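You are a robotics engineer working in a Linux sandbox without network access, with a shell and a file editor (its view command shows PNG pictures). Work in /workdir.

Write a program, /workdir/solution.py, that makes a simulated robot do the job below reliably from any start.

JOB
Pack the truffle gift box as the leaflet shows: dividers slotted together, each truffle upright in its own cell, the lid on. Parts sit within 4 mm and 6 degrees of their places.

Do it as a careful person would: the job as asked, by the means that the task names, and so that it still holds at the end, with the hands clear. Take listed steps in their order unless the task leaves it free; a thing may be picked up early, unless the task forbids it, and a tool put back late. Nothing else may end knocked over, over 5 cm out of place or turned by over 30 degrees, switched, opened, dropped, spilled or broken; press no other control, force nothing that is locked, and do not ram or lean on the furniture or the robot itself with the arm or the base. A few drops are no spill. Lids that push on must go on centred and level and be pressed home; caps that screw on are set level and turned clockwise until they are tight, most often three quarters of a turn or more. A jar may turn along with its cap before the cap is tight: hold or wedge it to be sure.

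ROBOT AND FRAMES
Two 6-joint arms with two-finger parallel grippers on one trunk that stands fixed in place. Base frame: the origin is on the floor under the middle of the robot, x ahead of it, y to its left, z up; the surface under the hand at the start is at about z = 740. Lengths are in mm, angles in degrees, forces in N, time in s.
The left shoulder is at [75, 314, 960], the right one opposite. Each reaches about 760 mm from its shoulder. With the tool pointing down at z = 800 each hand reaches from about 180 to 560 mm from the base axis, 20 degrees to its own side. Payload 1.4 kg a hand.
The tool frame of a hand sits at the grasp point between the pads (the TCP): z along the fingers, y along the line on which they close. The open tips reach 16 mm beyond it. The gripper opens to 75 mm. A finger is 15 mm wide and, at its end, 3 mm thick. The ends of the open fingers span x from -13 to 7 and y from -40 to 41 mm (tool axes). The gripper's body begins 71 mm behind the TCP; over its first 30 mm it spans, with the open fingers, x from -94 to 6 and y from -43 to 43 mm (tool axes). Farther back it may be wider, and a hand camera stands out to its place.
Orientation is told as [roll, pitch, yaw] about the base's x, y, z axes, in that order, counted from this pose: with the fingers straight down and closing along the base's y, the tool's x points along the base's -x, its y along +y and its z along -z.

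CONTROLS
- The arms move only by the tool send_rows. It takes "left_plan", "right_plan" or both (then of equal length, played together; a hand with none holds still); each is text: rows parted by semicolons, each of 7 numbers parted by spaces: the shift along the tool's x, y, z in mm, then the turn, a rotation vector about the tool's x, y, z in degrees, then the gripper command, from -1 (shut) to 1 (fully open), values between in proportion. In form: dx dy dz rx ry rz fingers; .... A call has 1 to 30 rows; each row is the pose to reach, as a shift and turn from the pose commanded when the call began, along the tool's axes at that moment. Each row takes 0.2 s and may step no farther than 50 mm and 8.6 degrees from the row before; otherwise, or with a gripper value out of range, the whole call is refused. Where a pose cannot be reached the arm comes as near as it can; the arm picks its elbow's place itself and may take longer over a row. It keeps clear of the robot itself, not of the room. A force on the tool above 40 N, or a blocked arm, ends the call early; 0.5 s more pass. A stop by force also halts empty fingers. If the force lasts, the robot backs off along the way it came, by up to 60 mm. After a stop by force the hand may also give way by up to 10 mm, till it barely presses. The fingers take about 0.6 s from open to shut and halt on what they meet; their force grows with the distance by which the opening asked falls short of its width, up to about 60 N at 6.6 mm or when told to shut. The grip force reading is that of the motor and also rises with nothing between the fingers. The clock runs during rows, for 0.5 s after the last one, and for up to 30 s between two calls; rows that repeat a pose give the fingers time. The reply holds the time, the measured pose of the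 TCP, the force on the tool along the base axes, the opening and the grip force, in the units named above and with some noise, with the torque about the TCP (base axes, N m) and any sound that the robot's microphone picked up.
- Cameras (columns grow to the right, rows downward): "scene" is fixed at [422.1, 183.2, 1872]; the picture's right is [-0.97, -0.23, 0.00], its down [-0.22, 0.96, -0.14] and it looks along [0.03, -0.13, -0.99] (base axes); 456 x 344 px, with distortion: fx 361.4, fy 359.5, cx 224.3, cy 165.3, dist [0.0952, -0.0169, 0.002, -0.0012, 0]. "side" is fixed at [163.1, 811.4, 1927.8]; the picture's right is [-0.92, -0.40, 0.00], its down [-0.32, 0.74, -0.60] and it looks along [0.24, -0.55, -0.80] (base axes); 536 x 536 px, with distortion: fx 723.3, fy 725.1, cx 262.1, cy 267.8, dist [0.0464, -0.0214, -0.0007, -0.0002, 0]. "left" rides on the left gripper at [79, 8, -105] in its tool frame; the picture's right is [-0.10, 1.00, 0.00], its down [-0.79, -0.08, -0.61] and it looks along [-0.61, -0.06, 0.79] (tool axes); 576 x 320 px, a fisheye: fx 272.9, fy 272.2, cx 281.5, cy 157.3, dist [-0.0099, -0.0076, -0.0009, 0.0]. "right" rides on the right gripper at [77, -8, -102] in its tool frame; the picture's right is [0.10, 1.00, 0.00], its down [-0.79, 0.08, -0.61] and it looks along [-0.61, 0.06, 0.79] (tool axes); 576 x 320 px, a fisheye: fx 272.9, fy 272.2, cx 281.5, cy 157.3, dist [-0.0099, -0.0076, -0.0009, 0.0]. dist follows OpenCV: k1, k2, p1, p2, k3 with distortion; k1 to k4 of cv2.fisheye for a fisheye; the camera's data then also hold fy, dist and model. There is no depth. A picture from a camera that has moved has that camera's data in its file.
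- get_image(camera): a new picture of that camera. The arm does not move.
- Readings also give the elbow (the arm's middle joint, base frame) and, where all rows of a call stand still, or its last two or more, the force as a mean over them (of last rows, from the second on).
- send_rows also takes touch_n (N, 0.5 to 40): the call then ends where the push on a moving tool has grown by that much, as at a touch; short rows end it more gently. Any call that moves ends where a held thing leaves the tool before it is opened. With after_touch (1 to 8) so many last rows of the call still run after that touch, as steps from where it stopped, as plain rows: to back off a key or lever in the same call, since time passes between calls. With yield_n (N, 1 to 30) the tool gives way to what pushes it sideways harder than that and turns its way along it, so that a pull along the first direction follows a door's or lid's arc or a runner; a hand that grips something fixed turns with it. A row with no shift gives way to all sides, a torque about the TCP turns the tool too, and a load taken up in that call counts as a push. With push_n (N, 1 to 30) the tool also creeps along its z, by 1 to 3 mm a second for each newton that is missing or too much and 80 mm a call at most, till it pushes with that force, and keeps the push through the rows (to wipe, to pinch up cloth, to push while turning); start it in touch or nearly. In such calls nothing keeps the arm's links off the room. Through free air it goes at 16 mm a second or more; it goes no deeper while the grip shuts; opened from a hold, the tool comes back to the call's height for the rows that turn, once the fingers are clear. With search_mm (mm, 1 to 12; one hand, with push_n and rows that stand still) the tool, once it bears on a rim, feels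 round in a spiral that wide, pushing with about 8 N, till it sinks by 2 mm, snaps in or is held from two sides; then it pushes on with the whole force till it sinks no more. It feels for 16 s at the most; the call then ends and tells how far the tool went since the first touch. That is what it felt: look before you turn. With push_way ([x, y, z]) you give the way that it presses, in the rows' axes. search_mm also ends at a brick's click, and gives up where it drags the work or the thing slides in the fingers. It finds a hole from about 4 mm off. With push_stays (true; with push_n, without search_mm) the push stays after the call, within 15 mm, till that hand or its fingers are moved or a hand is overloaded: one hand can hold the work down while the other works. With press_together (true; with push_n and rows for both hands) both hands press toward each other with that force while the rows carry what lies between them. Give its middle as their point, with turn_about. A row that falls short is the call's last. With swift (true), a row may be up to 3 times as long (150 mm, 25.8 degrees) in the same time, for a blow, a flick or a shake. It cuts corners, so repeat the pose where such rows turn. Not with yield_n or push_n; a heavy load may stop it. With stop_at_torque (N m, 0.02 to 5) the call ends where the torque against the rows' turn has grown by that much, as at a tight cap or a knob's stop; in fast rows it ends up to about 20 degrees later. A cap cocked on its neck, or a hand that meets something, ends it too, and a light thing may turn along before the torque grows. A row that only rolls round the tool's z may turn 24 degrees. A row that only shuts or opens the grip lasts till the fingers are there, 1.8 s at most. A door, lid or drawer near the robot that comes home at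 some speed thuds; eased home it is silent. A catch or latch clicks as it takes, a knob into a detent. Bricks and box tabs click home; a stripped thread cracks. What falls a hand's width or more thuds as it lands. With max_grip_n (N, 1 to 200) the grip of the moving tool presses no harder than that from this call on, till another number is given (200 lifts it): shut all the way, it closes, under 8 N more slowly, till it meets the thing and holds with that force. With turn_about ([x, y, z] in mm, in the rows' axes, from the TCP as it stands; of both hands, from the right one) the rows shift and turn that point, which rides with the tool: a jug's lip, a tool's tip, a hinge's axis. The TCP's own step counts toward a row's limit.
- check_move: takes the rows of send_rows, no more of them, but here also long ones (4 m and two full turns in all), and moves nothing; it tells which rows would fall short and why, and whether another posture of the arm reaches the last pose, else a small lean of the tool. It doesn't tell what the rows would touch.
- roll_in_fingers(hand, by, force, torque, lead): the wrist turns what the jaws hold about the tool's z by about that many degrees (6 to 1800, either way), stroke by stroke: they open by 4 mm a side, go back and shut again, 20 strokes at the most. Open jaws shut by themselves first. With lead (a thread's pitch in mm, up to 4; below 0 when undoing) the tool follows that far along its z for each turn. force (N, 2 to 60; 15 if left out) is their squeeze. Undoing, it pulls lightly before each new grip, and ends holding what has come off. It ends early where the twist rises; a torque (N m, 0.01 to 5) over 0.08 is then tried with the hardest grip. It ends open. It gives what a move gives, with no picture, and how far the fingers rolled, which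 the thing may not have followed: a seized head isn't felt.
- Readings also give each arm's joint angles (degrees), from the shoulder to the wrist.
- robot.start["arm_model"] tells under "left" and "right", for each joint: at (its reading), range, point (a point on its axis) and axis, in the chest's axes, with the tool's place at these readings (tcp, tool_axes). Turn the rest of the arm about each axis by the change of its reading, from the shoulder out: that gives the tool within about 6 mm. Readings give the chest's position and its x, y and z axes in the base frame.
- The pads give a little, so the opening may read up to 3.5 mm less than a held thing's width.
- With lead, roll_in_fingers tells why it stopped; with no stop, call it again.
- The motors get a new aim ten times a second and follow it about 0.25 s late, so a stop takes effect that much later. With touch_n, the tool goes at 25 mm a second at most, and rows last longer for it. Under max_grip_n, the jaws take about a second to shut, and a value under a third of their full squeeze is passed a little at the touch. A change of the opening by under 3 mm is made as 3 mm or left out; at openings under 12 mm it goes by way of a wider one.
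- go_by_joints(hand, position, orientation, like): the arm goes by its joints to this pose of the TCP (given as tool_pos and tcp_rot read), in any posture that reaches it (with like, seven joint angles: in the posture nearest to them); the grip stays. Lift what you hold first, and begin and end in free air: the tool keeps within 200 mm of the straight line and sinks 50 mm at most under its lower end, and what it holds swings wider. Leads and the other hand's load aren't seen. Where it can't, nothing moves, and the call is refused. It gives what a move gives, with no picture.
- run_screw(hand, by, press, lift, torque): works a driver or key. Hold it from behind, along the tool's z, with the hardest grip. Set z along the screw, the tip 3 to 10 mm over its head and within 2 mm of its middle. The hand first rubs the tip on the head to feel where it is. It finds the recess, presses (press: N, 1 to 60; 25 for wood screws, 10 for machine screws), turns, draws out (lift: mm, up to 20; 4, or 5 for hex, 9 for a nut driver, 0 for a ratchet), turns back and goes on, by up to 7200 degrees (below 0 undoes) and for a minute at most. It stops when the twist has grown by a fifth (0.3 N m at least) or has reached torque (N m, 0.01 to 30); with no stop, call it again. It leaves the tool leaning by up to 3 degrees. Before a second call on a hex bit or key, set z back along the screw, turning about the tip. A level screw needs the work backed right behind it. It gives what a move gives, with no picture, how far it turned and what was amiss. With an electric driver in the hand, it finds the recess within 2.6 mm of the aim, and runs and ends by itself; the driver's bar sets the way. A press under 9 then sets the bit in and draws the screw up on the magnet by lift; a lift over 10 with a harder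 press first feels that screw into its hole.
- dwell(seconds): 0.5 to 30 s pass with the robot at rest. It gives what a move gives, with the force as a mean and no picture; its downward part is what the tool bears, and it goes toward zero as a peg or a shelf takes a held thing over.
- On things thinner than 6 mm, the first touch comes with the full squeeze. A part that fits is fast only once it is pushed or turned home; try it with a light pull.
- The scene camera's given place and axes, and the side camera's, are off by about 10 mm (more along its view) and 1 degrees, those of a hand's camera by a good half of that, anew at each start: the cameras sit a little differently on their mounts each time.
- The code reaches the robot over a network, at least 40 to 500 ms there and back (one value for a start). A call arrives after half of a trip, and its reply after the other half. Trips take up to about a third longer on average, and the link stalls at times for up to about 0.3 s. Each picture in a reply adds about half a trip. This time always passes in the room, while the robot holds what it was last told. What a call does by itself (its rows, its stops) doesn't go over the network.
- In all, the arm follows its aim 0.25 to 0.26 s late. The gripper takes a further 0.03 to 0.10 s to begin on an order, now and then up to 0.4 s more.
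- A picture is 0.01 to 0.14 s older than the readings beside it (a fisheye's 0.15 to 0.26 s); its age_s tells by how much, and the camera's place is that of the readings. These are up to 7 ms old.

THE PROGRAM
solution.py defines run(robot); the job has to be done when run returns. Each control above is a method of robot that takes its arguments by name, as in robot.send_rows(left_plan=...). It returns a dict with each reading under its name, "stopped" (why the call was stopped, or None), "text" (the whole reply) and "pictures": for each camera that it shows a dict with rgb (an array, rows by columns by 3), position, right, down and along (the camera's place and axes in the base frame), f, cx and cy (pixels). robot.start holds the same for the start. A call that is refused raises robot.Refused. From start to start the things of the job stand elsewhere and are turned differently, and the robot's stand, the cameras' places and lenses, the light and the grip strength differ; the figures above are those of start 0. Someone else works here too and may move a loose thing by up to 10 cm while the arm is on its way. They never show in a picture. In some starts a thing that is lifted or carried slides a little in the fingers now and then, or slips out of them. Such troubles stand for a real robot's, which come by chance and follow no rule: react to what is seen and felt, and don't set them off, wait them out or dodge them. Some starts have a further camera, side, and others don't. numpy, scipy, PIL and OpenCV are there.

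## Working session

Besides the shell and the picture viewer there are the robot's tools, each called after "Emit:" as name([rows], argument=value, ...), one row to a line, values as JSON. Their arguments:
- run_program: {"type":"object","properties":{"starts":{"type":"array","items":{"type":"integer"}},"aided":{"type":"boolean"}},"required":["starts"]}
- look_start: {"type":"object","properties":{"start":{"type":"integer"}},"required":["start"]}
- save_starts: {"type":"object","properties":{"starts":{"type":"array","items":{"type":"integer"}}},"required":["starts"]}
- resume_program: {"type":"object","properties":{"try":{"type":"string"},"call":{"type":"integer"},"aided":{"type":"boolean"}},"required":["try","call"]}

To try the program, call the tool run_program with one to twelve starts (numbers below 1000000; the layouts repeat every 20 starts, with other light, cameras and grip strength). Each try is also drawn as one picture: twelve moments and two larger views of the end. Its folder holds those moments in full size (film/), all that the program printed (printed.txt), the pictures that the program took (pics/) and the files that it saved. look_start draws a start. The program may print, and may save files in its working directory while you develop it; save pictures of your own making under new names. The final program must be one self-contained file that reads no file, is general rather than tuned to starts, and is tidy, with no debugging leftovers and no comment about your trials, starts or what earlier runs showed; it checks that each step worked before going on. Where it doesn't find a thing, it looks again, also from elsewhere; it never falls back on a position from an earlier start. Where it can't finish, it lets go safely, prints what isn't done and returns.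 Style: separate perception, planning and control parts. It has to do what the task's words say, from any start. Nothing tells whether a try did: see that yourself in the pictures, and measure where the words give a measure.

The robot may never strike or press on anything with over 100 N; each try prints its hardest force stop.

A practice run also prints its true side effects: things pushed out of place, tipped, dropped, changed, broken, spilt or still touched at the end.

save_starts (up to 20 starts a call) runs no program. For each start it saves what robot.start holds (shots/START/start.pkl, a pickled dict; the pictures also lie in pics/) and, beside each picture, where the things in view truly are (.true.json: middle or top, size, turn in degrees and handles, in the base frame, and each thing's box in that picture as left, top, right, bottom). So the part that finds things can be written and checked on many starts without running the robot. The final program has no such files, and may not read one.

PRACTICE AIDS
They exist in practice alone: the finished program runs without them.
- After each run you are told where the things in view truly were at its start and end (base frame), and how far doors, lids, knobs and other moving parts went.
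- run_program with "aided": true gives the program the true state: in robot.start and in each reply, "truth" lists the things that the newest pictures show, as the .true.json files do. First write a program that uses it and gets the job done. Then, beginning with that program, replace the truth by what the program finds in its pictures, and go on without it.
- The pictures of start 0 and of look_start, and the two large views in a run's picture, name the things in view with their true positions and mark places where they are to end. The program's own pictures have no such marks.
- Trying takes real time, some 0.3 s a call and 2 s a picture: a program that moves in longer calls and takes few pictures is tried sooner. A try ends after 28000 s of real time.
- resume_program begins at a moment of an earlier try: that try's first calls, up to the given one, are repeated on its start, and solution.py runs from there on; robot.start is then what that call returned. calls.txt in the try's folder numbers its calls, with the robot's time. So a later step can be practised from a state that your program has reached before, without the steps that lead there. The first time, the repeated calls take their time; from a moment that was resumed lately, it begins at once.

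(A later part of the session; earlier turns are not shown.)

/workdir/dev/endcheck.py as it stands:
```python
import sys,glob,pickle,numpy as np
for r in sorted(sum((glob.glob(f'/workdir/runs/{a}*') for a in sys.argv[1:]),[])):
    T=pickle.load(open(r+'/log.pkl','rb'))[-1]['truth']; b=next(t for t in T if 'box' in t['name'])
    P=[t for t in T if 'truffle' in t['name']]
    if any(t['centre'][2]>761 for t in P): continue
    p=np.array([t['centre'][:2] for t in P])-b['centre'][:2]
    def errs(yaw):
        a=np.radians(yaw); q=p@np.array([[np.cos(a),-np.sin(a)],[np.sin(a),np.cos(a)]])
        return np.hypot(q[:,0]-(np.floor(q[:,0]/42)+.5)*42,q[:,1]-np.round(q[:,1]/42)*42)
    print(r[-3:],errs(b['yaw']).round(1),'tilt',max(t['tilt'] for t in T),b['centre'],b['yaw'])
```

```bash
cd /workdir; cat src/70_skills.py
```

```text
def wake(arm):
    """Parks the arm and finds how its camera sits."""
    with suppress(Trouble):
        arm.swing_to(parking_pose(arm.side))
    for yaw in (0, -25, 25):
        arm.move(parking_pose(arm.side) @ turn(z=yaw * arm.side))
        shots = []
        for opening in (20, 45, Arm.OPEN):
            arm.fingers(opening)
            shots.append((arm.eye.picture(), arm.opening))
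        if arm.eye.fit_mount(shots):
            break


def find(arm, site):
    """Looks for the box or the lid where it is thought to be and where it last was, from one side after the other."""
    arm.attend(site)
    guesses = [site.pose] + [T for T in [site.last_seen] if T is not None and apart(T, site.pose) > 40]
    for ahead, aside, height, yaw in ((-80, 0, 110, 0), (-110, 50, 160, -20), (-110, -50, 160, 20)):
        for site.pose in (T for T in guesses if T[1, 3] * arm.side > -170):
            arm.move(viewpoint(arm, site, ahead, aside, height, yaw, 20), opening=Arm.OPEN)
            if arm.eye.look(site, (UNKNOWN, FAR), least=0.55):
                return
    raise Trouble("can't find the " + site.name)


def fetch_box(arm, box):
    """Draws the box to the work place by an end wall."""
    end = inverse(box.pose) @ facing(box.pose, 90 * arm.side)
    depth, opening = (9, 14) if box.things else (12, 30)
    grip = end @ wall_grip(arm, box.pose @ end, depth)
    for height in (45, 18):
        arm.move(shift(z=height) @ box.pose @ grip, opening=opening)
        arm.see(box)
    arm.move(box.pose @ grip, step=15, touching=True)
    arm.fingers(2.5, rest=4)
    box.pose = flat_pose(*WORK_PLACE, TABLE_Z, 90 * arm.side) @ inverse(end)
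    arm.move(shift(z=1) @ box.pose @ grip, step=15, touching=True)
    arm.fingers(min(opening, 20))
    arm.move(shift(z=50) @ arm.pose)


def calibrate(arm, box):
    """Learns the arm's errors by looking at the box from three sides."""
    sightings = []
    arm.attend(box)
    for ahead, aside, height, yaw in ((-60, 0, 110, 0), (-20, 55, 90, -35), (-20, -55, 90, 35)):
        arm.move(viewpoint(arm, box, ahead, aside, height, yaw), opening=Arm.OPEN)
        arm.see(box, *((NEAR, UNKNOWN) if sightings else (UNKNOWN, FAR)))
        sightings.append((arm.read_pose, inverse(arm.pose) @ box.pose))
        if not arm.eye.learn(box, sightings):
            arm.set_errors(np.zeros(3), np.zeros(3))
            raise Trouble("the looks at the box don't agree")


def survey(arm, tray, box, lid):
    """Finds the dividers and the truffles on the tray and next to it."""
    tray.things, views = [], []
    arm.attend(tray)
    for ahead, aside, yaw in ((-90, 50, -45), (-125, 0, 0), (-90, -50, 45)):
        arm.move(viewpoint(arm, tray, ahead, aside, 130, yaw), opening=Arm.OPEN)
        view = arm.eye.look(tray, [(4, 1, 1.5, 0.4) if views else (18, 2.5, 1.5, 0.4)])
        views += [view] if view else []
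    if not views:
        raise Trouble("can't find the " + tray.name)
    survey_tray(tray, views, box, lid)
    note("survey", tell(tray))


def aim_at(arm, site, thing, grip, heights, opening):
    """Comes down over a thing, looking at each height; grip is the tool's pose in the thing's frame."""
    arm.attend(site)
    for height in heights:
        for _ in range(3):
            arm.move(shift(z=height) @ site.pose @ thing.place @ grip, opening=opening)
            if site.fit(thing, [arm.see(site, NEAR)], (4, 3, 1)) < 0.45:
                raise Trouble("lost sight of the " + thing.kind)
            if apart(arm.pose, site.pose @ thing.place @ grip) < 3 + height / 8:
                break


def pull_tray(arm, tray, wanted):
    """Draws the tray near by a divider, till the hand can take all of them upright."""
    def reach_with(card, way, spare):
        return arm.reaches(shift(-way, 0, 60) @ tray.pose @ card.place @ card_pinch(card.shape), spare)

    cards = sorted((thing for thing in tray.things if isinstance(thing.shape, Divider)), key=tray.distance)
    for card in cards:
        card.place = facing_on(tray, card.place, -90 * arm.side)
    if reach_with(wanted, 0, 8):
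        return
    way = next((way for way in range(0, 200, 10) if reach_with(cards[-1], way, 22)), None)
    if way is None:
        raise Trouble("can't reach the " + wanted.kind)
    start = tray.pose @ cards[0].place
    hook = inverse(start) @ least_lean(arm, lambda roll: card_grip(start, depth=11, roll=roll * arm.side))
    aim_at(arm, tray, cards[0], hook, (70, 25), 18)
    start = tray.pose @ cards[0].place
    tray.home = tray.pose if tray.home is None else tray.home
    arm.move(start @ hook, step=15)
    # The wrist bends under the pull and would lift the card, so the path sinks.
    end = card_grip(shift(-way - 35, -8 * arm.side) @ start, depth=20)
    arm.move(shift(-30, 0, -8) @ start @ hook, end, step=10, touching=True)
    arm.move(shift(6) @ card_grip(flat_pose(*arm.pose[:2, 3], start[2, 3], heading(start)), depth=18), step=10, touching=True)
    tray.pose = shift(*(arm.pose[:2, 3] - start[:2, 3]) + (3, 0)) @ tray.pose
    arm.rise(45)
    arm.see(tray, (8, 3, 2, 0.5))
    note("pulled", tray.pose[:3, 3], heading(tray.pose), truth("long"))


def return_tray(arm, tray):
    """Pushes the tray back to where it stood, with a fingertip on each side of its near edge's middle."""
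    arm.attend(tray)
    for _ in range(4):
        arm.move(viewpoint(arm, tray, -125, 0, 130), opening=Arm.OPEN)
        arm.see(tray, (10, 4, 1.5, 0.4))
        note("pushed", tray.pose[:3, 3], heading(tray.pose), tray.home[:3, 3], heading(tray.home))
        if apart(tray.pose, tray.home) < 30:
            return
        edge = (-TRAY_SIZE[0], 0, 2)
        start, end = facing(tray.pose, 0) @ tips_at(edge), facing(tray.home, 0) @ tips_at(edge, pitch=10)
        arm.move(shift(-14, 0, 70) @ start, shift(-14, 0, 20) @ start)
        arm.move(shift(-14) @ start, shift(15) @ start, shift(25) @ end, step=10, touching=True)
        tray.pose = shift(*(arm.pose[:2, 3] - start[:2, 3])) @ tray.pose
        arm.move(shift(-20) @ arm.pose, shift(-20, 0, 70) @ arm.pose)
    raise Trouble("the %s doesn't slide back" % tray.name)


def see_box(arm, box, **options):
    """The two arms' errors differ, so this allows more than the box is fetched to."""
    view = arm.see(box, **options)
    if not at_work_place(box, 70, 22):
        raise Trouble("the box has moved")
    return view


def offset(arm, box, place, **options):
    """Looks how far the load is from a place in the box, along that place's axes."""
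    miss = untwist(inverse(place) @ arm.eye.hand_in(see_box(arm, box, **options)) @ arm.load.held)
    note("offset", miss, truth("box"), truth(arm.load.kind, box.pose @ place))
    return miss


def check_grip(arm):
    """A thick load has gone if the fingers have shut."""
    if arm.opening < 16:
        kind, arm.load = arm.load.kind, None
        raise Trouble("the %s isn't in the fingers" % kind)


def check_load(arm, view):
    """Finds whether the load is still in the fingers, and how it lies there now."""
    load = arm.load
    if isinstance(load.shape, Divider):
        held = arm.eye.card_in_hand(view, load.shape, load.held)
        if held is None:
            arm.load = None
            raise Trouble("the %s isn't in the fingers" % load.kind)
    else:
        check_grip(arm)
        held = arm.eye.in_hand(view, TRUFFLE, load.held, (2, 0.3, 2, 0.01, 0.01, 0.01)) if load.shape is TRUFFLE else None
    load.held = load.held if held is None else held


def put_back(arm):
    """Sets the load down where it was taken from."""
    site = arm.load.source
    arm.attend(site)
    down = arm.carrying_to(site.pose @ arm.load.place)
    arm.move(at_height(arm.pose, TABLE_Z + 110), at_height(down, TABLE_Z + 110), touching=True)
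    arm.move(down, step=10, touching=True)
    arm.let_go(arm.opening + 8)
    arm.rise(60, step=15)


def take_card(arm, site, card):
    grip = card_pinch(card.shape)
    aim_at(arm, site, card, grip, (45, 14), 14)
    arm.settle(site.pose @ card.place @ grip, within=1.2)
    error = untwist(inverse(site.pose @ card.place) @ arm.pose @ inverse(grip))
    card.held = inverse(twist(error * IN_PLANE) @ grip)
    arm.grip(site, card, 30)
    arm.rise(12, step=4, rest=0, touching=True)
    arm.rise(60)


def carry_over(arm, box, place):
    """Brings the load to a place over the box, also if the box has been shifted; returns the view from there."""
    arm.attend(box)
    for _ in range(3):
        arm.move(arm.carrying_to(box.pose @ place))
        view = see_box(arm, box)
        if apart(arm.pose, arm.carrying_to(box.pose @ place)) < 8:
            return view
    raise Trouble("the looks at the box don't agree")


def level_card(arm, box, rest):
    """Stands the card on something flat, so that it turns level in a light grip."""
    card = arm.load
    check_load(arm, carry_over(arm, box, at_height(rest, CLEAR)))
    arm.move(arm.carrying_to(box.pose @ at_height(rest, WINDOW + 12)), arm.carrying_to(box.pose @ shift(z=-10) @ rest),
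             step=10, touching=True, max_grip_n=5)
    believed = arm.eye.hand_in(see_box(arm, box, keep=False)) @ card.held
    slip = untwist(inverse(believed) @ flat_pose(*believed[:2, 3], rest[2, 3], heading(believed)))
    note("level", slip, truth(card.kind, box.pose @ rest))
    if abs(slip[2]) > 8:
        raise Trouble("the %s doesn't get down into the box" % card.kind)
    card.held = card.held @ twist(slip * IN_PLANE)
    arm.fingers(0, rest=2, max_grip_n=60)
    arm.move(arm.carrying_to(box.pose @ at_height(rest, WINDOW + 2)), step=10)
    see_box(arm, box)


def skew(card, miss):
    """How far the card's worse end is off its line."""
    return abs(miss[1]) + card.shape.half * abs(np.radians(miss[5]))


def line_up_card(arm, box, hover):
    """Turns the card straight between the walls, which centre it lengthwise, and brings it over its slots.

    Each correction ends on the way down, so that the joints' friction acts as it will in the slots.
    Returns False if the card has come to rest on something.
    """
    card, goal = arm.load, arm.carrying_to(box.pose @ hover)
    arm.move(shift(z=2) @ goal, step=7, rest=0, touching=True)
    for _ in range(5):
        arm.move(shift(z=6) @ goal, goal, step=7, touching=True)
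        miss = offset(arm, box, hover)
        if miss[2] > 2 and arm.force[2] > 6:
            return False
        card.held = card.held @ shift(np.clip(miss[0], -1, 1) - miss[0])
        if skew(card, miss) < 1.0 and miss[2] < 2:
            break
        goal = arm.steered_to(arm.carrying_to(box.pose @ hover))
    return True


def slot_card(arm, box, place):
    """Lowers the card and tells whether it is home. It is pushed only lightly, since it wedges in the box if it tilts."""
    arm.sink(HOVER - BOX_WALL + 9)
    miss = offset(arm, box, place, keep=False)
    if 2 < miss[2] < 8:
        arm.rise(-miss[2] - 2, step=3, touching=True)
        miss = offset(arm, box, place, keep=False)
    return miss[2] < 3 and skew(arm.load, miss) < 3.5


def set_card(arm, box, place):
    card = arm.load
    for aside in (0, 0, -1, 1, -2, 2):
        level_card(arm, box, card_rest(card.shape, place))
        hover = at_height(place, HOVER) @ shift(y=aside)
        if line_up_card(arm, box, hover) and slot_card(arm, box, place):
            break
        arm.move(*(arm.carrying_to(box.pose @ at_height(hover, z)) for z in (WINDOW, CLEAR)), step=8, touching=True)
    else:
        raise Trouble("the %s doesn't go home" % card.kind)
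    arm.let_go(16)
    box.things.append(Thing(card.kind, SEATED[card.kind], place))
    arm.rise(50)


def take_truffle(arm, tray, truffle, cell):
    grip = truffle_grip(cell)
    truffle.place = inverse(tray.pose) @ facing_arm(arm, tray.pose @ truffle.place)
    aim_at(arm, tray, truffle, grip, (30,), AROUND)
    for _ in range(3):
        arm.move(tray.pose @ truffle.place @ grip, step=10)
        view = arm.see(tray, NEAR)
        if tray.fit(truffle, [view]) < 0.45:
            raise Trouble("lost sight of the " + truffle.kind)
        miss = difference(inverse(truffle.place) @ arm.eye.hand_in(view), grip)
        note("reach", miss)
        if np.all(np.abs(miss[:3]) < (2.0, 2.5, 1.3)):
            break
    else:
        if np.any(np.abs(miss[:3]) > 4):
            raise Trouble("can't get at the " + truffle.kind)
    truffle.held = centred(inverse(arm.eye.hand_in(view)) @ truffle.place, Truffle.CENTRE)
    arm.grip(tray, truffle, 4)
    arm.rise(60, step=15, rest=0, touching=True)
    check_grip(arm)


def steer(arm, box, tool, within, tries):
    """Works the tool to a pose in the box's frame, by sight."""
    for _ in range(tries):
        miss = difference(arm.eye.hand_in(see_box(arm, box)), tool)
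        note("steer", miss)
        if np.hypot(*miss[:2]) < within and -2.5 < miss[2] < 1.3:
            break
        if arm.force[2] > 6:
            raise Trouble("the %s hand doesn't get into the cell" % arm.hand)
        arm.move(arm.steered_to(box.pose @ tool), step=5, touching=True)


def enter_cell(arm, box, tool):
    """Lowers the tool to a pose in the box's frame, with a stop above the dividers."""
    arm.settle(box.pose @ shift(z=12) @ tool, within=1.5, tries=2)
    steer(arm, box, shift(z=12) @ tool, 2.0, 2)
    arm.move(arm.steered_to(box.pose @ tool), step=6, touching=True)
    steer(arm, box, tool, 1.1, 3)


def set_truffle(arm, box, place):
    """Stands the truffle in its cell. The fingers narrow on their way out, so that they can't take the dividers along."""
    truffle = arm.load
    check_load(arm, carry_over(arm, box, shift(z=48) @ place))
    enter_cell(arm, box, place @ shift(*RELEASE) @ inverse(truffle.held))
    check_grip(arm)
    arm.let_go(IN_CELL)
    truffle.place = place
    box.things.append(truffle)
    arm.rise(13, step=5, touching=True)
    arm.fingers(IN_CELL - 5, rest=2)
    arm.rise(32, step=16)
    view = see_box(arm, box)
    if box.fit(truffle, [view], (3, 3, 1)) < 0.55 or not flavour(box, [view], truffle):
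        check_cell(box, look_into(arm, box), place)
    if truffle not in box.things:
        raise Trouble("the %s isn't in its cell" % truffle.kind)
    note("placed", untwist(inverse(place) @ truffle.place)[:2], 1.2, truth("box"), truth(truffle.kind, box.pose @ place))


def centre_truffle(arm, box, truffle, cell):
    tool, opening = centring_pinch(arm, box, truffle, cell)
    arm.attend(box)
    arm.move(at_height(arm.goal, max(arm.goal[2, 3], TABLE_Z + 80)), box.pose @ shift(z=40) @ tool, opening=IN_CELL)
    see_box(arm, box)
    enter_cell(arm, box, tool)
    with suppress(Trouble):   # the fingers may ride over its top, which is told as a loss
        arm.fingers(opening, rest=5, max_grip_n=3)
    arm.fingers(opening + 7)
    arm.rise(40, step=10)
    box.fit(truffle, [see_box(arm, box)], (3, 3, 1))
    note("centred", truffle.place[:2, 3] - cell[:2, 3], truth(truffle.kind, box.pose @ cell))


def look_into(arm, box, viewpoints=INTO_CELLS):
    views = []
    arm.attend(box)
    for stance in viewpoints:
        arm.move(viewpoint(arm, box, *stance), opening=Arm.OPEN)
        views.append(see_box(arm, box))
    return views


def take_stray(arm, site, truffle, grip):
    """Takes a truffle from wherever it lies. The hand goes by the truffle alone, since the site may be out of view."""
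    spot = Site(truffle.kind, truffle.shape)
    spot.pose = site.pose @ truffle.place
    covers = [(shape, inverse(spot.pose) @ T) for shape, T in obstacles([site], spot.pose)]
    arm.attend(site)
    arm.attend(spot)
    arm.move(at_height(arm.goal, max(arm.goal[2, 3], TABLE_Z + 110)), shift(z=75) @ spot.pose @ grip, opening=AROUND - 4)
    for height, spread in ((45, 8), (22, 4), (0, 3)):
        arm.settle(shift(z=height) @ spot.pose @ grip, within=1.5, tries=2)
        arm.see(spot, (spread, 0.001, 1.5, 0.001), covers=covers)
    arm.settle(spot.pose @ grip, within=1.2, tries=2)
    note("stray", spot.pose[:3, 3], truth("truffle", spot.pose))
    arm.grip(site, truffle, 4)
    arm.rise(60, step=15, rest=0, touching=True)


def take_out(arm, box, truffle, cell):
    """Takes a truffle from a cell, where there is room for the fingers only once it is in the middle."""
    if apart(truffle.place, cell) > 2:
        centre_truffle(arm, box, truffle, cell)
    tool = cell @ truffle_grip(cell)
    arm.attend(box)
    arm.move(at_height(arm.goal, max(arm.goal[2, 3], TABLE_Z + 80)), box.pose @ shift(z=45) @ tool, opening=IN_CELL)
    see_box(arm, box)
    enter_cell(arm, box, shift(z=RELEASE[2]) @ tool)
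    arm.sink(6)
    note("out", difference(arm.eye.hand_in(see_box(arm, box, keep=False)), tool), arm.force, truth("truffle", box.pose @ cell))
    arm.grip(box, truffle, 4)
    arm.rise(15, step=4, rest=0, touching=True)
    arm.rise(45, step=15, rest=0, touching=True)


def rescue(arm, site, truffle, tray, sites):
    """Stands a stray truffle on a free spot of the tray, as nearly upright as one grip allows."""
    parts = obstacles(sites, site.pose @ truffle.place)
    cell = next((place for _, place in TRUFFLES if site.shape is BOX and in_cell(truffle, place)), None)
    if cell is None:
        grip, last_grip = righting_grips(arm, site.pose @ truffle.place, truffle.shape.axis, parts)
    else:
        cell = facing_on(site, cell, -45 * arm.side)
        last_grip = truffle_grip(cell)
    spot = free_spot(arm, tray, last_grip, parts)
    if cell is None:
        take_stray(arm, site, truffle, grip)
    else:
        take_out(arm, site, truffle, cell)
    truffle.kind, truffle.source, truffle.place, truffle.held = "stray truffle", tray, shift(z=1) @ spot, inverse(last_grip)
    check_grip(arm)
    put_back(arm)
    note("rescued", truth("truffle", tray.pose @ spot))


def take_lid(arm, site):
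    site.pose = facing(site.pose, 90)
    grip = inverse(site.pose) @ least_lean(arm, lambda pitch: knob_grip(site.pose, pitch))
    arm.move(shift(z=35) @ site.pose @ grip, opening=48)
    arm.see(site)
    arm.move(shift(z=20) @ site.pose @ grip)
    arm.settle(site.pose @ grip, within=1.5)
    hand = arm.eye.hand_in(arm.see(site, NEAR, keep=False))
    note("knob", difference(hand, grip), tilt(grip))
    lid = Thing("lid", LID, np.eye(4))
    lid.held = centred(inverse(hand), (0, 0, KNOB_FOOT))
    arm.grip(site, lid, 45)
    arm.move(shift(z=22) @ arm.goal, shift(-130, 0, 100) @ arm.goal, step=15)
    check_grip(arm)


def watch_box(arm, box):
    arm.park()
    arm.attend(box)
    arm.move(watching_pose(arm, box), opening=Arm.OPEN)


def see_lid(watcher, box, guess, spread=(2, 2, 2, 1, 1, 1)):
    """The lid's pose in the box's frame."""
    view = watcher.see(box, (2, 0.7, 0.3, 0.1), covers=[(LID, guess)], least=0.3)
    hand = watcher.eye.hand_in(view)
    seen = watcher.eye.in_hand(view, LID, inverse(hand) @ guess, spread)
    if seen is None:
        raise Trouble("lost sight of the lid")
    note("lid", untwist(hand @ seen), truth("box"), truth("lid"))
    return hand @ seen


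def is_seated(lid, seat):
    miss = untwist(inverse(seat) @ lid)
    return np.hypot(*miss[:2]) < 3.5 and miss[2] < 2.8 and np.hypot(*miss[3:5]) < 1.3 and abs(miss[5]) < 2.5


def is_closed(watcher, box):
    with suppress(Trouble):
        return is_seated(see_lid(watcher, box, lid_seat(box)), lid_seat(box))
    return False


def set_lid(arm, watcher, box):
    """Puts the lid on and presses it home, guided by the other hand's camera."""
    def moved(lid, goal, spread=(2, 2, 2, 1, 1, 1), touching=False):
        before = arm.pose
        if touching:
            arm.move(goal, step=3, touching=True)
        else:
            arm.settle(goal, within=0.5)
        check_grip(arm)
        return see_lid(watcher, box, inverse(box.pose) @ arm.pose @ inverse(before) @ box.pose @ lid, spread)

    seat = lid_seat(box)
    arm.attend(box)
    arm.move(*(arm.carrying_to(box.pose @ shift(z=z) @ seat) for z in (75, 25)), step=25)
    check_grip(arm)
    lid = see_lid(watcher, box, shift(z=25) @ seat, (6, 6, 6, 3, 3, 3))
    for aside in ((0, 0), (0, 0), (0, 1), (0, -1), (1, 0), (-1, 0)):
        above = seat @ shift(*aside, LID_SKIRT + 4)
        for _ in range(4):
            lid = moved(lid, box.pose @ above @ inverse(box.pose @ lid) @ arm.pose)
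            miss = untwist(inverse(above) @ lid)
            if np.abs(miss[:2]).max() + 1.5 * abs(miss[5]) < 0.8:
                break
        lid = moved(lid, shift(z=-LID_SKIRT - 8 - miss[2]) @ arm.goal, (2, 2, 3, 2, 2, 1), touching=True)
        if is_seated(lid, seat):
            break
        lid = moved(lid, shift(z=LID_SKIRT + 10) @ arm.goal, (2, 2, 3, 2, 2, 1), touching=True)
    else:
        raise Trouble("the lid doesn't go on")
    arm.rise(-10, step=3, touching=True)
    arm.rise(11, touching=True)
    arm.let_go(48)
    arm.rise(70, step=15)
    if not is_closed(watcher, box):
        raise Trouble("the lid didn't stay on")
```

```bash
cd /workdir; cat src/80_job.py; sed -n 90,113p src/10_geom.py; sed -n 1,20p src/35_fit.py; sed -n 85,112p src/35_fit.py
```

```text
class Packer:
    """The job, step by step. A step that runs into trouble is begun again after a fresh look round."""

    TRIES = 5

    def __init__(self, robot):
        self.robot = robot
        self.left, self.right = self.arms = [Arm(robot, hand) for hand in ("left", "right")]
        self.box, self.lid = Site("box", BOX), Site("lid", LID)
        self.trays = {arm: Site(arm.hand + " tray", TRAY) for arm in self.arms}
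        self.box_at_hand = self.troubled = False
        self.steps = self.plan()

    def plan(self):
        """The steps, as (name, function, its arguments)."""
        return ([("wake the %s arm" % arm.hand, wake, arm) for arm in (self.right, self.left)]
                + [("find the box, the lid and the trays", self.take_overview)]
                + [("calibrate the %s arm" % arm.hand, self.calibrate, arm) for arm in self.arms]
                + [("place a " + kind, self.place_card, kind, place) for kind, place in DIVIDERS]
                + [("place a %s truffle" % kind, self.place_truffle, kind, place) for kind, place in TRUFFLES]
                + [("push the %s tray back" % arm.hand, self.tidy, arm) for arm in self.arms]
                + [("check the truffles", self.inspect), ("put the lid on", self.close_box)])

    def work(self):
        """Goes through the steps, and returns the names of those that aren't done."""
        undone = []
        while self.steps:
            checkpoint(self)
            name, step, *arguments = self.steps[0]
            if not any(self.attempt(name, step, arguments) for _ in range(self.TRIES)):
                if self.carrier or step not in (self.tidy, self.inspect):
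                    break
                undone.append(name)
            self.steps.pop(0)
        return undone + [name for name, *_ in self.steps]

    def attempt(self, name, step, arguments):
        try:
            if self.troubled:
                self.recover()
            step(*arguments)
            self.troubled = False
        except Trouble as trouble:
            print("Trouble (%s): %s" % (name, trouble))
            note("TROUBLE", name, trouble)
            self.troubled = True
        return not self.troubled

    @property
    def carrier(self):
        """The arm that holds something, if any."""
        return next((arm for arm in self.arms if arm.load), None)

    def use(self, arm):
        """Gives the work space to this arm."""
        for other in self.arms:
            if other is not arm:
                other.park()
        return arm

    def recover(self):
        """Clears the hands, and forgets what may have changed."""
        for arm in self.arms:
            if not arm.load and arm.asked_opening < 14:
                arm.fingers(arm.opening + 4 if arm.opening > 16 else 16)
            arm.park()
            if arm.load:
                check_load(arm, arm.eye.view())
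            self.trays[arm].things = []
        self.box_at_hand = False
        self.take_overview()

    def take_overview(self):
        """Finds the sites with the fixed cameras."""
        for arm in self.arms:
            arm.park()
        sites = {"box": self.box, "lid": self.lid, "left": self.trays[self.left], "right": self.trays[self.right]}
        for camera in ("scene", "side", "scene"):
            if sites and camera in self.robot.start["pictures"]:
                for name, found in overview(View(self.robot.get_image(camera=camera)["pictures"][camera])).items():
                    if found is not None and name in sites:
                        sites.pop(name).take_hint(found)
        for site in sites.values():
            if site.pose is None:
                raise Trouble("can't find the " + site.name)

    def bring_box(self):
        """Makes sure that the box stands at the work place."""
        for _ in range(4):
            if self.box_at_hand:
                return
            arm = self.use(self.right if self.left.load else self.left)
            find(arm, self.box)
            self.box_at_hand = at_work_place(self.box, 32, 14)
            if not self.box_at_hand:
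                fetch_box(arm, self.box)
        raise Trouble("the box doesn't come along")

    def calibrate(self, arm):
        self.bring_box()
        calibrate(self.use(arm), self.box)

    def choose(self, kind):
        """The nearest loose part of this kind, and the arm that has it on its tray."""
        def choices():
            return [(arm, thing) for arm, tray in self.trays.items() for thing in tray.things if thing.kind == kind]

        for arm in sorted(self.arms, key=lambda arm: len(self.trays[arm].things)):
            if not choices():
                survey(self.use(arm), self.trays[arm], self.box, self.lid)
        if not choices():
            raise Trouble("can't find a " + kind)
        return min(choices(), key=lambda choice: self.trays[choice[0]].distance(choice[1]))

    def packed(self, kind, place):
        return next((thing for thing in self.box.things
                     if thing.kind == kind and thing.shape not in TOPPLED and np.linalg.norm((thing.place - place)[:3, 3]) < 12), None)

    def rescue(self, arm, site, truffle):
        tray = self.trays[arm]
        rescue(self.use(arm), site, truffle, tray, [self.box, self.lid, *self.trays.values()])
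        survey(arm, tray, self.box, self.lid)

    def gather_strays(self):
        """Takes stock of the box, and brings truffles that have gone astray in or near it to a tray."""
        arm = self.use(self.left)
        for _ in range(4):
            survey_box(self.box, look_into(arm, self.box, ROUND_BOX), self.trays.values())
            packed = [self.packed(kind, place) for kind, place in TRUFFLES]
            strays = [truffle for truffle in self.box.truffles if truffle not in packed]
            note("strays", tell(self.box), len(strays))
            if not strays:
                return
            if not self.trays[arm].things:
                survey(arm, self.trays[arm], self.box, self.lid)
            self.rescue(arm, self.box, max(strays, key=lambda truffle: truffle.place[2, 3]))

    def ready_truffle(self, kind):
        """Like choose; a truffle that lies, or stands where the hand has no room, is first set right."""
        for _ in range(4):
            arm, truffle = self.choose(kind)
            if is_ready(arm, self.trays[arm], truffle, self.box):
                return arm, truffle
            self.rescue(arm, self.trays[arm], truffle)
        raise Trouble("can't stand a %s up" % kind)

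    def place_card(self, kind, place):
        """Brings a divider from its tray to its place in the box, unless it is there."""
        self.bring_box()
        if self.troubled and not self.carrier and not self.packed(kind, place):
            find_seated(self.box, look_into(self.use(self.left), self.box), kind, place)
        if not self.packed(kind, place):
            arm, card = (self.carrier, self.carrier.load) if self.carrier else self.choose(kind)
            if not self.use(arm).load:
                pull_tray(arm, self.trays[arm], card)
                take_card(arm, self.trays[arm], card)
            set_card(arm, self.box, facing_on(self.box, place, -45 * arm.side))

    def place_truffle(self, kind, place):
        """The same for a truffle."""
        if self.carrier and self.carrier.load.kind != kind:
            put_back(self.carrier)
        self.bring_box()
        if self.troubled and not self.carrier and not self.packed(kind, place):
            self.gather_strays()
        if not self.packed(kind, place):
            arm, truffle = (self.carrier, self.carrier.load) if self.carrier else self.ready_truffle(kind)
            place = facing_on(self.box, place, -45 * arm.side)
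            if not self.use(arm).load:
                take_truffle(arm, self.trays[arm], truffle, place)
            set_truffle(arm, self.box, place)

    def tidy(self, arm):
        tray = self.trays[arm]
        if tray.home is not None:
            return_tray(self.use(arm), tray)

    def inspect(self):
        """Looks at all truffles once more, and sets right those that are missing or off their places."""
        for _ in range(4):
            for kind, place in TRUFFLES:
                self.place_truffle(kind, place)
            views = look_into(self.use(self.left), self.box)
            for _, place in TRUFFLES:
                check_cell(self.box, views, place)
            parts = [(self.packed(kind, place), place) for kind, place in TRUFFLES]
            note("inspect", *["%+.1f,%+.1f" % tuple(t.place[:2, 3] - p[:2, 3]) if t else None for t, p in parts])
            if not all(truffle for truffle, _ in parts):
                raise Trouble("a truffle is missing from its cell")
            askew = [(truffle, place) for truffle, place in parts if apart(truffle.place, place) > TOLERANCE]
            if not askew:
                return
            for truffle, cell in askew:
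                centre_truffle(self.left, self.box, truffle, cell)
        raise Trouble("a truffle stays off its place")

    def close_box(self):
        arm, watcher = self.right, self.left
        if not arm.load:
            if apart(self.lid.pose, self.box.last_seen) < BOX_SIZE[1]:
                self.box.pose, self.lid.pose = self.box.last_seen, at_height(self.lid.pose, TABLE_Z + WINDOW)
                watch_box(watcher, self.box)
                if is_closed(watcher, self.box):
                    return
            find(self.use(arm), self.lid)
            take_lid(arm, self.lid)
        self.bring_box()
        watch_box(watcher, self.box)
        see_box(watcher, self.box)
        set_lid(arm, watcher, self.box)

    def withdraw(self):
        for arm in sorted(self.arms, key=lambda arm: arm.load is not None):
            with suppress(Trouble):
                if arm.load:
                    put_back(arm)
            with suppress(Trouble):
                arm.let_go(max(arm.opening + 3, 16) if arm.asked_opening < 14 else arm.asked_opening)
                arm.park()


def run(robot):
    packer = Packer(robot)
    undone = packer.work()
    packer.withdraw()
    for name in undone:
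        print("Not done:", name)

def heading(T):
    """The direction of the pose's x axis on the table."""
    return np.degrees(np.arctan2(T[1, 0], T[0, 0]))


def tilt(T):
    """The angle between the pose's z axis and the vertical."""
    return np.degrees(np.arccos(np.clip(T[2, 2], -1, 1)))


def flat_pose(x, y, z, yaw):
    return pose((x, y, z), rot([0, 0, yaw]))


def tool_pose(position, yaw=0.0, pitch=0.0, roll=0.0):
    """A tool pose whose camera looks along yaw.

    Pitch leans the fingertips away from the camera, roll to its left.
    """
    R = rot([0, 0, yaw]) @ rot([0, -pitch, 0]) @ rot([roll, 0, 0])
    return pose(position, R @ FINGERS_DOWN)




class Fit:
    """Fits parameters so that modelled edges fall on the edges in pictures.

    A sight is (view, edges, placer): placer(x) gives the edges' pose in the
    view's camera frame. spread holds the prior standard deviations of x round zero;
    slack is how many pixels the model itself may be off.
    """

    def __init__(self, sights, spread, x=None, slack=1.0):
        self.sights = [sight for sight in sights if len(sight[1])]
        self.spread, self.slack = np.asarray(spread, float), slack
        self.x = np.zeros(len(self.spread)) if x is None else x
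        self.covariance = np.diag(self.spread ** 2)
        self.shown = self.matched = [np.zeros(0, bool) for _ in self.sights]

    def _outlines(self, x, stride=1):
        outlines = []
        for view, edges, placer in self.sights:
        step = np.zeros(len(self.x))
        rows = np.arange(len(at))
        for width in np.geomspace(0.6 * reach, max(0.25 * reach, 0.8 * self.slack), 5):
            misses = offsets - (jacobian @ step)[:, None]
            weights = clear / (1 + (misses / width) ** 2) ** 2
            chosen = weights.argmax(1)
            weight = weights[rows, chosen] / max(width, 1.0) ** 2
            information = jacobian.T @ (jacobian * weight[:, None]) + prior
            step = np.linalg.solve(information, jacobian.T @ (weight * offsets[rows, chosen]) - prior @ self.x)
        self.x = self.x + step
        self.covariance = np.linalg.inv(information)
        self.weights = weights[rows, chosen]
        good = (np.abs(offsets[rows, chosen] - jacobian @ step) < self.slack) & (clear[rows, chosen] > 0.2)
        self.matched = np.split(good, np.cumsum([len(s) for s in self.shown])[:-1])

    @property
    def support(self):
        """The share of the visible model edges that the pictures confirm."""
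        return sum(m.sum() for m in self.matched) / max(10, sum(s.sum() for s in self.shown))

    @property
    def quality(self):
        """How clear and close the matched edges are, over all modelled ones, 0 to 1."""
        return self.weights.mean() if self.sights else 0.0

    @property
    def deviation(self):
        return np.sqrt(np.diag(self.covariance))
```

```bash
cd /workdir; sed -n 1,32p src/25_shapes.py; ls -d */ | head -20; for d in $(ls -d tries/031* runs/031* 2>/dev/null); do echo $d; done; cat dev/sum.py | head -30
```

```text
# ======================================================================
# The things of the job, each in its own frame: origin under its middle, x along it
# ======================================================================

TABLE_Z = 740.0
TRAY_SIZE = np.array([154.8, 124.6, 8.0])       # half length, half width, height
BOX_SIZE = np.array([88.5, 67.5, 39.0])
BOX_WALL = 5.0
RIB_TOP = 27.0
CELL = 42.0
LID_SIZE = np.array([93.4, 72.7, 13.5])
LID_SKIRT = 9.0
KNOB_RADIUS, KNOB_FOOT, KNOB_TOP = 11.8, 22.0, 36.0
CARD_HEIGHT, CARD_THICKNESS = 22.0, 2.0
GOLD_BLOOM = 0.6                               # how much thicker a card looks in pictures
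TRUFFLE_RADIUS, TRUFFLE_MIDDLE = 14.8, 15.2
CUP_FOOT, CUP_RIM, CUP_HEIGHT = 11.0, 14.5, 13.0
FINGERTIP = 16.0


class Edges:
    """Sample points on edges, with each edge's direction and the way to its brighter side, if known."""

    def __init__(self, points=(), tangents=(), brighter=(0, 0, 0)):
        self.points = np.reshape(np.asarray(points, float), (-1, 3))
        self.tangents = np.reshape(np.asarray(tangents, float), (-1, 3))
        self.brighter = np.zeros_like(self.points) + brighter

    @staticmethod
    def line(corners, spacing=3.0, brighter=(0, 0, 0)):
dev/
old/
pics/
runs/
shots/
src/
start0/
runs/031_start108
runs/031_start113
runs/031_start114
runs/031_start115
runs/031_start116
runs/031_start117
runs/031_start118
runs/031_start119
import sys,re,glob,numpy as np
for r in sorted(sum((glob.glob(f'/workdir/runs/{a}*') for a in sys.argv[1:]),[])):
    L=[l.split() for l in open(r+'/notes.txt')]
    def sup(name):
        v=[float(l[l.index(name)+1]) for l in L if l[2]=='locate' and name in l]
        return '%s %.2f/%.2f'%(name,min(v),np.median(v)) if v else ''
    pl=[np.array(re.search(r'\[(.*?)\]',' '.join(l)).group(1).split(),float) for l in L if l[2]=='placed']
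    F=[np.linalg.norm(np.array(re.findall(r'\[(.*?)\]',' '.join(l))[2].split(),float)) for l in L if l[2]=='move']
    fit=[float(l[5 if l[4]=='divider' else 4]) for l in L if l[2]=='fit' and l[3]!='truffle']
    print(r.split('/')[-1],'calls',L[-1][0],'sec',L[-1][1],sup('box'),sup('tray'),sup('lid'),'fitmin',sorted(fit)[:3],'levels',sum(l[2]=='level' for l in L),'lidlooks',sum(l[2]=='lid' for l in L),'Fmax %.0f'%max(F))
    if pl: print('   placed',' '.join('%.1f,%.1f'%tuple(p) for p in pl))
    for l in L:
        if l[2]=='TROUBLE': print('   ',' '.join(l))
```

```bash
cd /workdir; for d in runs/031_*; do echo $d; grep -h " inspect \| centred " $d/notes.txt | cut -c1-170; done; python dev/endcheck.py 031 | cut -c1-220 | head -40
```

```text
runs/031_start108
 507 1058 inspect -0.7,-0.2 -0.7,-0.3 -0.6,-0.7 -0.8,-0.4 +0.5,-0.4 +1.4,+0.5 +1.0,-0.2 -1.4,-1.4 +0.9,+0.1 +0.2,-0.2 -1.4,-1.8 -0.7,-0.0
runs/031_start113
 551 1272 inspect +0.4,-0.3 -2.6,-3.1 -1.1,+0.9 -0.9,+0.9 -0.8,-0.2 +1.8,+0.6 -0.4,-1.9 -0.6,+1.2 -0.8,+0.2 -0.4,-0.2 -0.0,-1.1 +0.9,-1.2
 564 1304 centred [-3.06 -1.07] [(451, 86, 760, -95, 0)]
 568 1313 inspect +0.5,-0.5 -2.9,-1.4 -1.5,+0.7 -0.9,+0.9 -0.9,-0.3 +1.8,+0.6 -0.5,-2.0 -0.7,+1.2 -1.0,+0.2 -0.4,-0.1 -0.0,-1.2 +0.4,-1.2
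 582 1347 centred [-1.91 -0.46] [(452, 85, 760, -103, 0)]
 586 1357 inspect +0.3,-0.4 -2.3,-0.5 -1.0,+0.8 -0.9,+0.8 -0.9,-0.3 +1.8,+0.6 -0.4,-2.0 -0.7,+1.2 -0.9,+0.2 -0.5,-0.1 -0.0,-1.3 +0.5,-1.3
runs/031_start114
 495 1077 inspect -0.7,-0.4 +0.2,-1.1 -0.9,+0.2 +1.5,+0.5 -1.5,+0.2 +1.7,-0.1 +1.3,-0.1 -0.3,+1.1 +0.6,+0.8 +1.9,-0.1 +0.1,-0.4 +0.8,+0.4
runs/031_start115
runs/031_start116
 516 1091 inspect -0.4,+1.6 -2.8,-4.5 -0.3,+1.6 -0.8,+0.7 +0.5,+0.0 -0.2,-0.0 -1.2,-0.5 -0.8,+0.3 -1.4,-0.0 -0.7,-0.4 +0.0,+0.3 -1.4,+0.6
 527 1113 centred [-3.33  0.13] [(448, 84, 760, -95, 0)]
 531 1122 inspect -0.4,+1.8 -2.9,-0.1 -0.5,+1.6 -0.9,+0.5 +0.5,+0.0 -0.2,-0.0 -1.3,-0.5 -0.7,+0.2 -1.4,+0.0 -0.7,-0.4 +0.0,+0.4 -1.1,+0.6
runs/031_start117
 563 1202 inspect +0.0,-0.8 -1.1,-2.3 -0.4,+0.6 -0.3,+2.2 +0.3,+0.1 +1.1,-0.2 +1.3,+0.1 -0.5,+0.7 -0.9,-0.3 -0.1,-0.2 -2.4,-2.7 -0.3,-0.1
 578 1236 centred [-2.5   0.93] [(449, 42, 760, -103, 0)]
 582 1245 inspect -0.1,-0.7 -1.0,-2.3 -0.5,+0.5 -0.1,+2.4 +0.5,+0.1 +1.2,-0.3 +1.3,-0.0 -0.5,+0.7 -0.9,-0.4 -0.1,-0.1 -2.4,+0.4 -0.6,-0.2
runs/031_start118
 501 1018 inspect -1.1,-1.1 -0.2,-2.5 +1.6,-0.4 -0.2,-0.2 -1.2,-1.0 +1.3,-0.0 +1.0,-0.1 +0.2,+0.4 +0.2,-0.1 +0.8,-0.8 +0.9,+0.5 +0.3,-0.7
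runs/031_start119
 503 1223 inspect -1.3,+0.0 +0.0,-1.0 +0.4,+0.5 +0.0,+2.6 -0.9,-0.5 +0.6,+0.2 +0.8,-0.2 +1.7,+2.5 -0.3,+0.2 -0.3,-0.8 +1.4,+0.4 +1.4,+1.8
 519 1257 centred [1.78 0.62] [(449, 3, 760, -108, 0)]
 523 1266 inspect -1.3,+0.0 +0.4,-0.8 +0.2,+0.5 +0.2,+2.6 -0.9,-0.4 +0.7,+0.3 +0.8,-0.3 +1.5,+0.6 -0.2,+0.3 -0.2,-0.8 +1.4,+0.4 +1.4,+2.1
108 [1.  2.2 1.  2.2 2.2 1.4 2.2 0.  1.  1. ] tilt 0 [400.0, 23.0, 759.0] -90.0
113 [1.9 1.8 2.6 0.5 2.3 1.8 1.5 1.  0.6 0.6] tilt 0 [413.0, 19.0, 759.0] -88.0
114 [1.7 1.4 1.8 1.3 0.9 1.6 2.1 2.  0.6 1.4] tilt 2 [418.0, 14.0, 759.0] -88.0
116 [0.5 2.8 3.7 2.9 0.9 1.5 0.2 0.8 1.9 0.9] tilt 1 [409.0, 17.0, 759.0] -88.0
117 [3.2 0.9 1.9 1.3 0.9 1.5 1.  1.1 0.5 1.7] tilt 1 [407.0, 18.0, 759.0] -88.0
118 [3.1 1.7 2.2 1.9 1.4 1.3 1.5 3.1 1.8 1.4] tilt 0 [400.0, 33.0, 759.0] -91.0
119 [1.  1.  2.  1.  2.  1.4 1.  1.4 2.8 1. ] tilt 2 [407.0, 22.0, 759.0] -90.0
```

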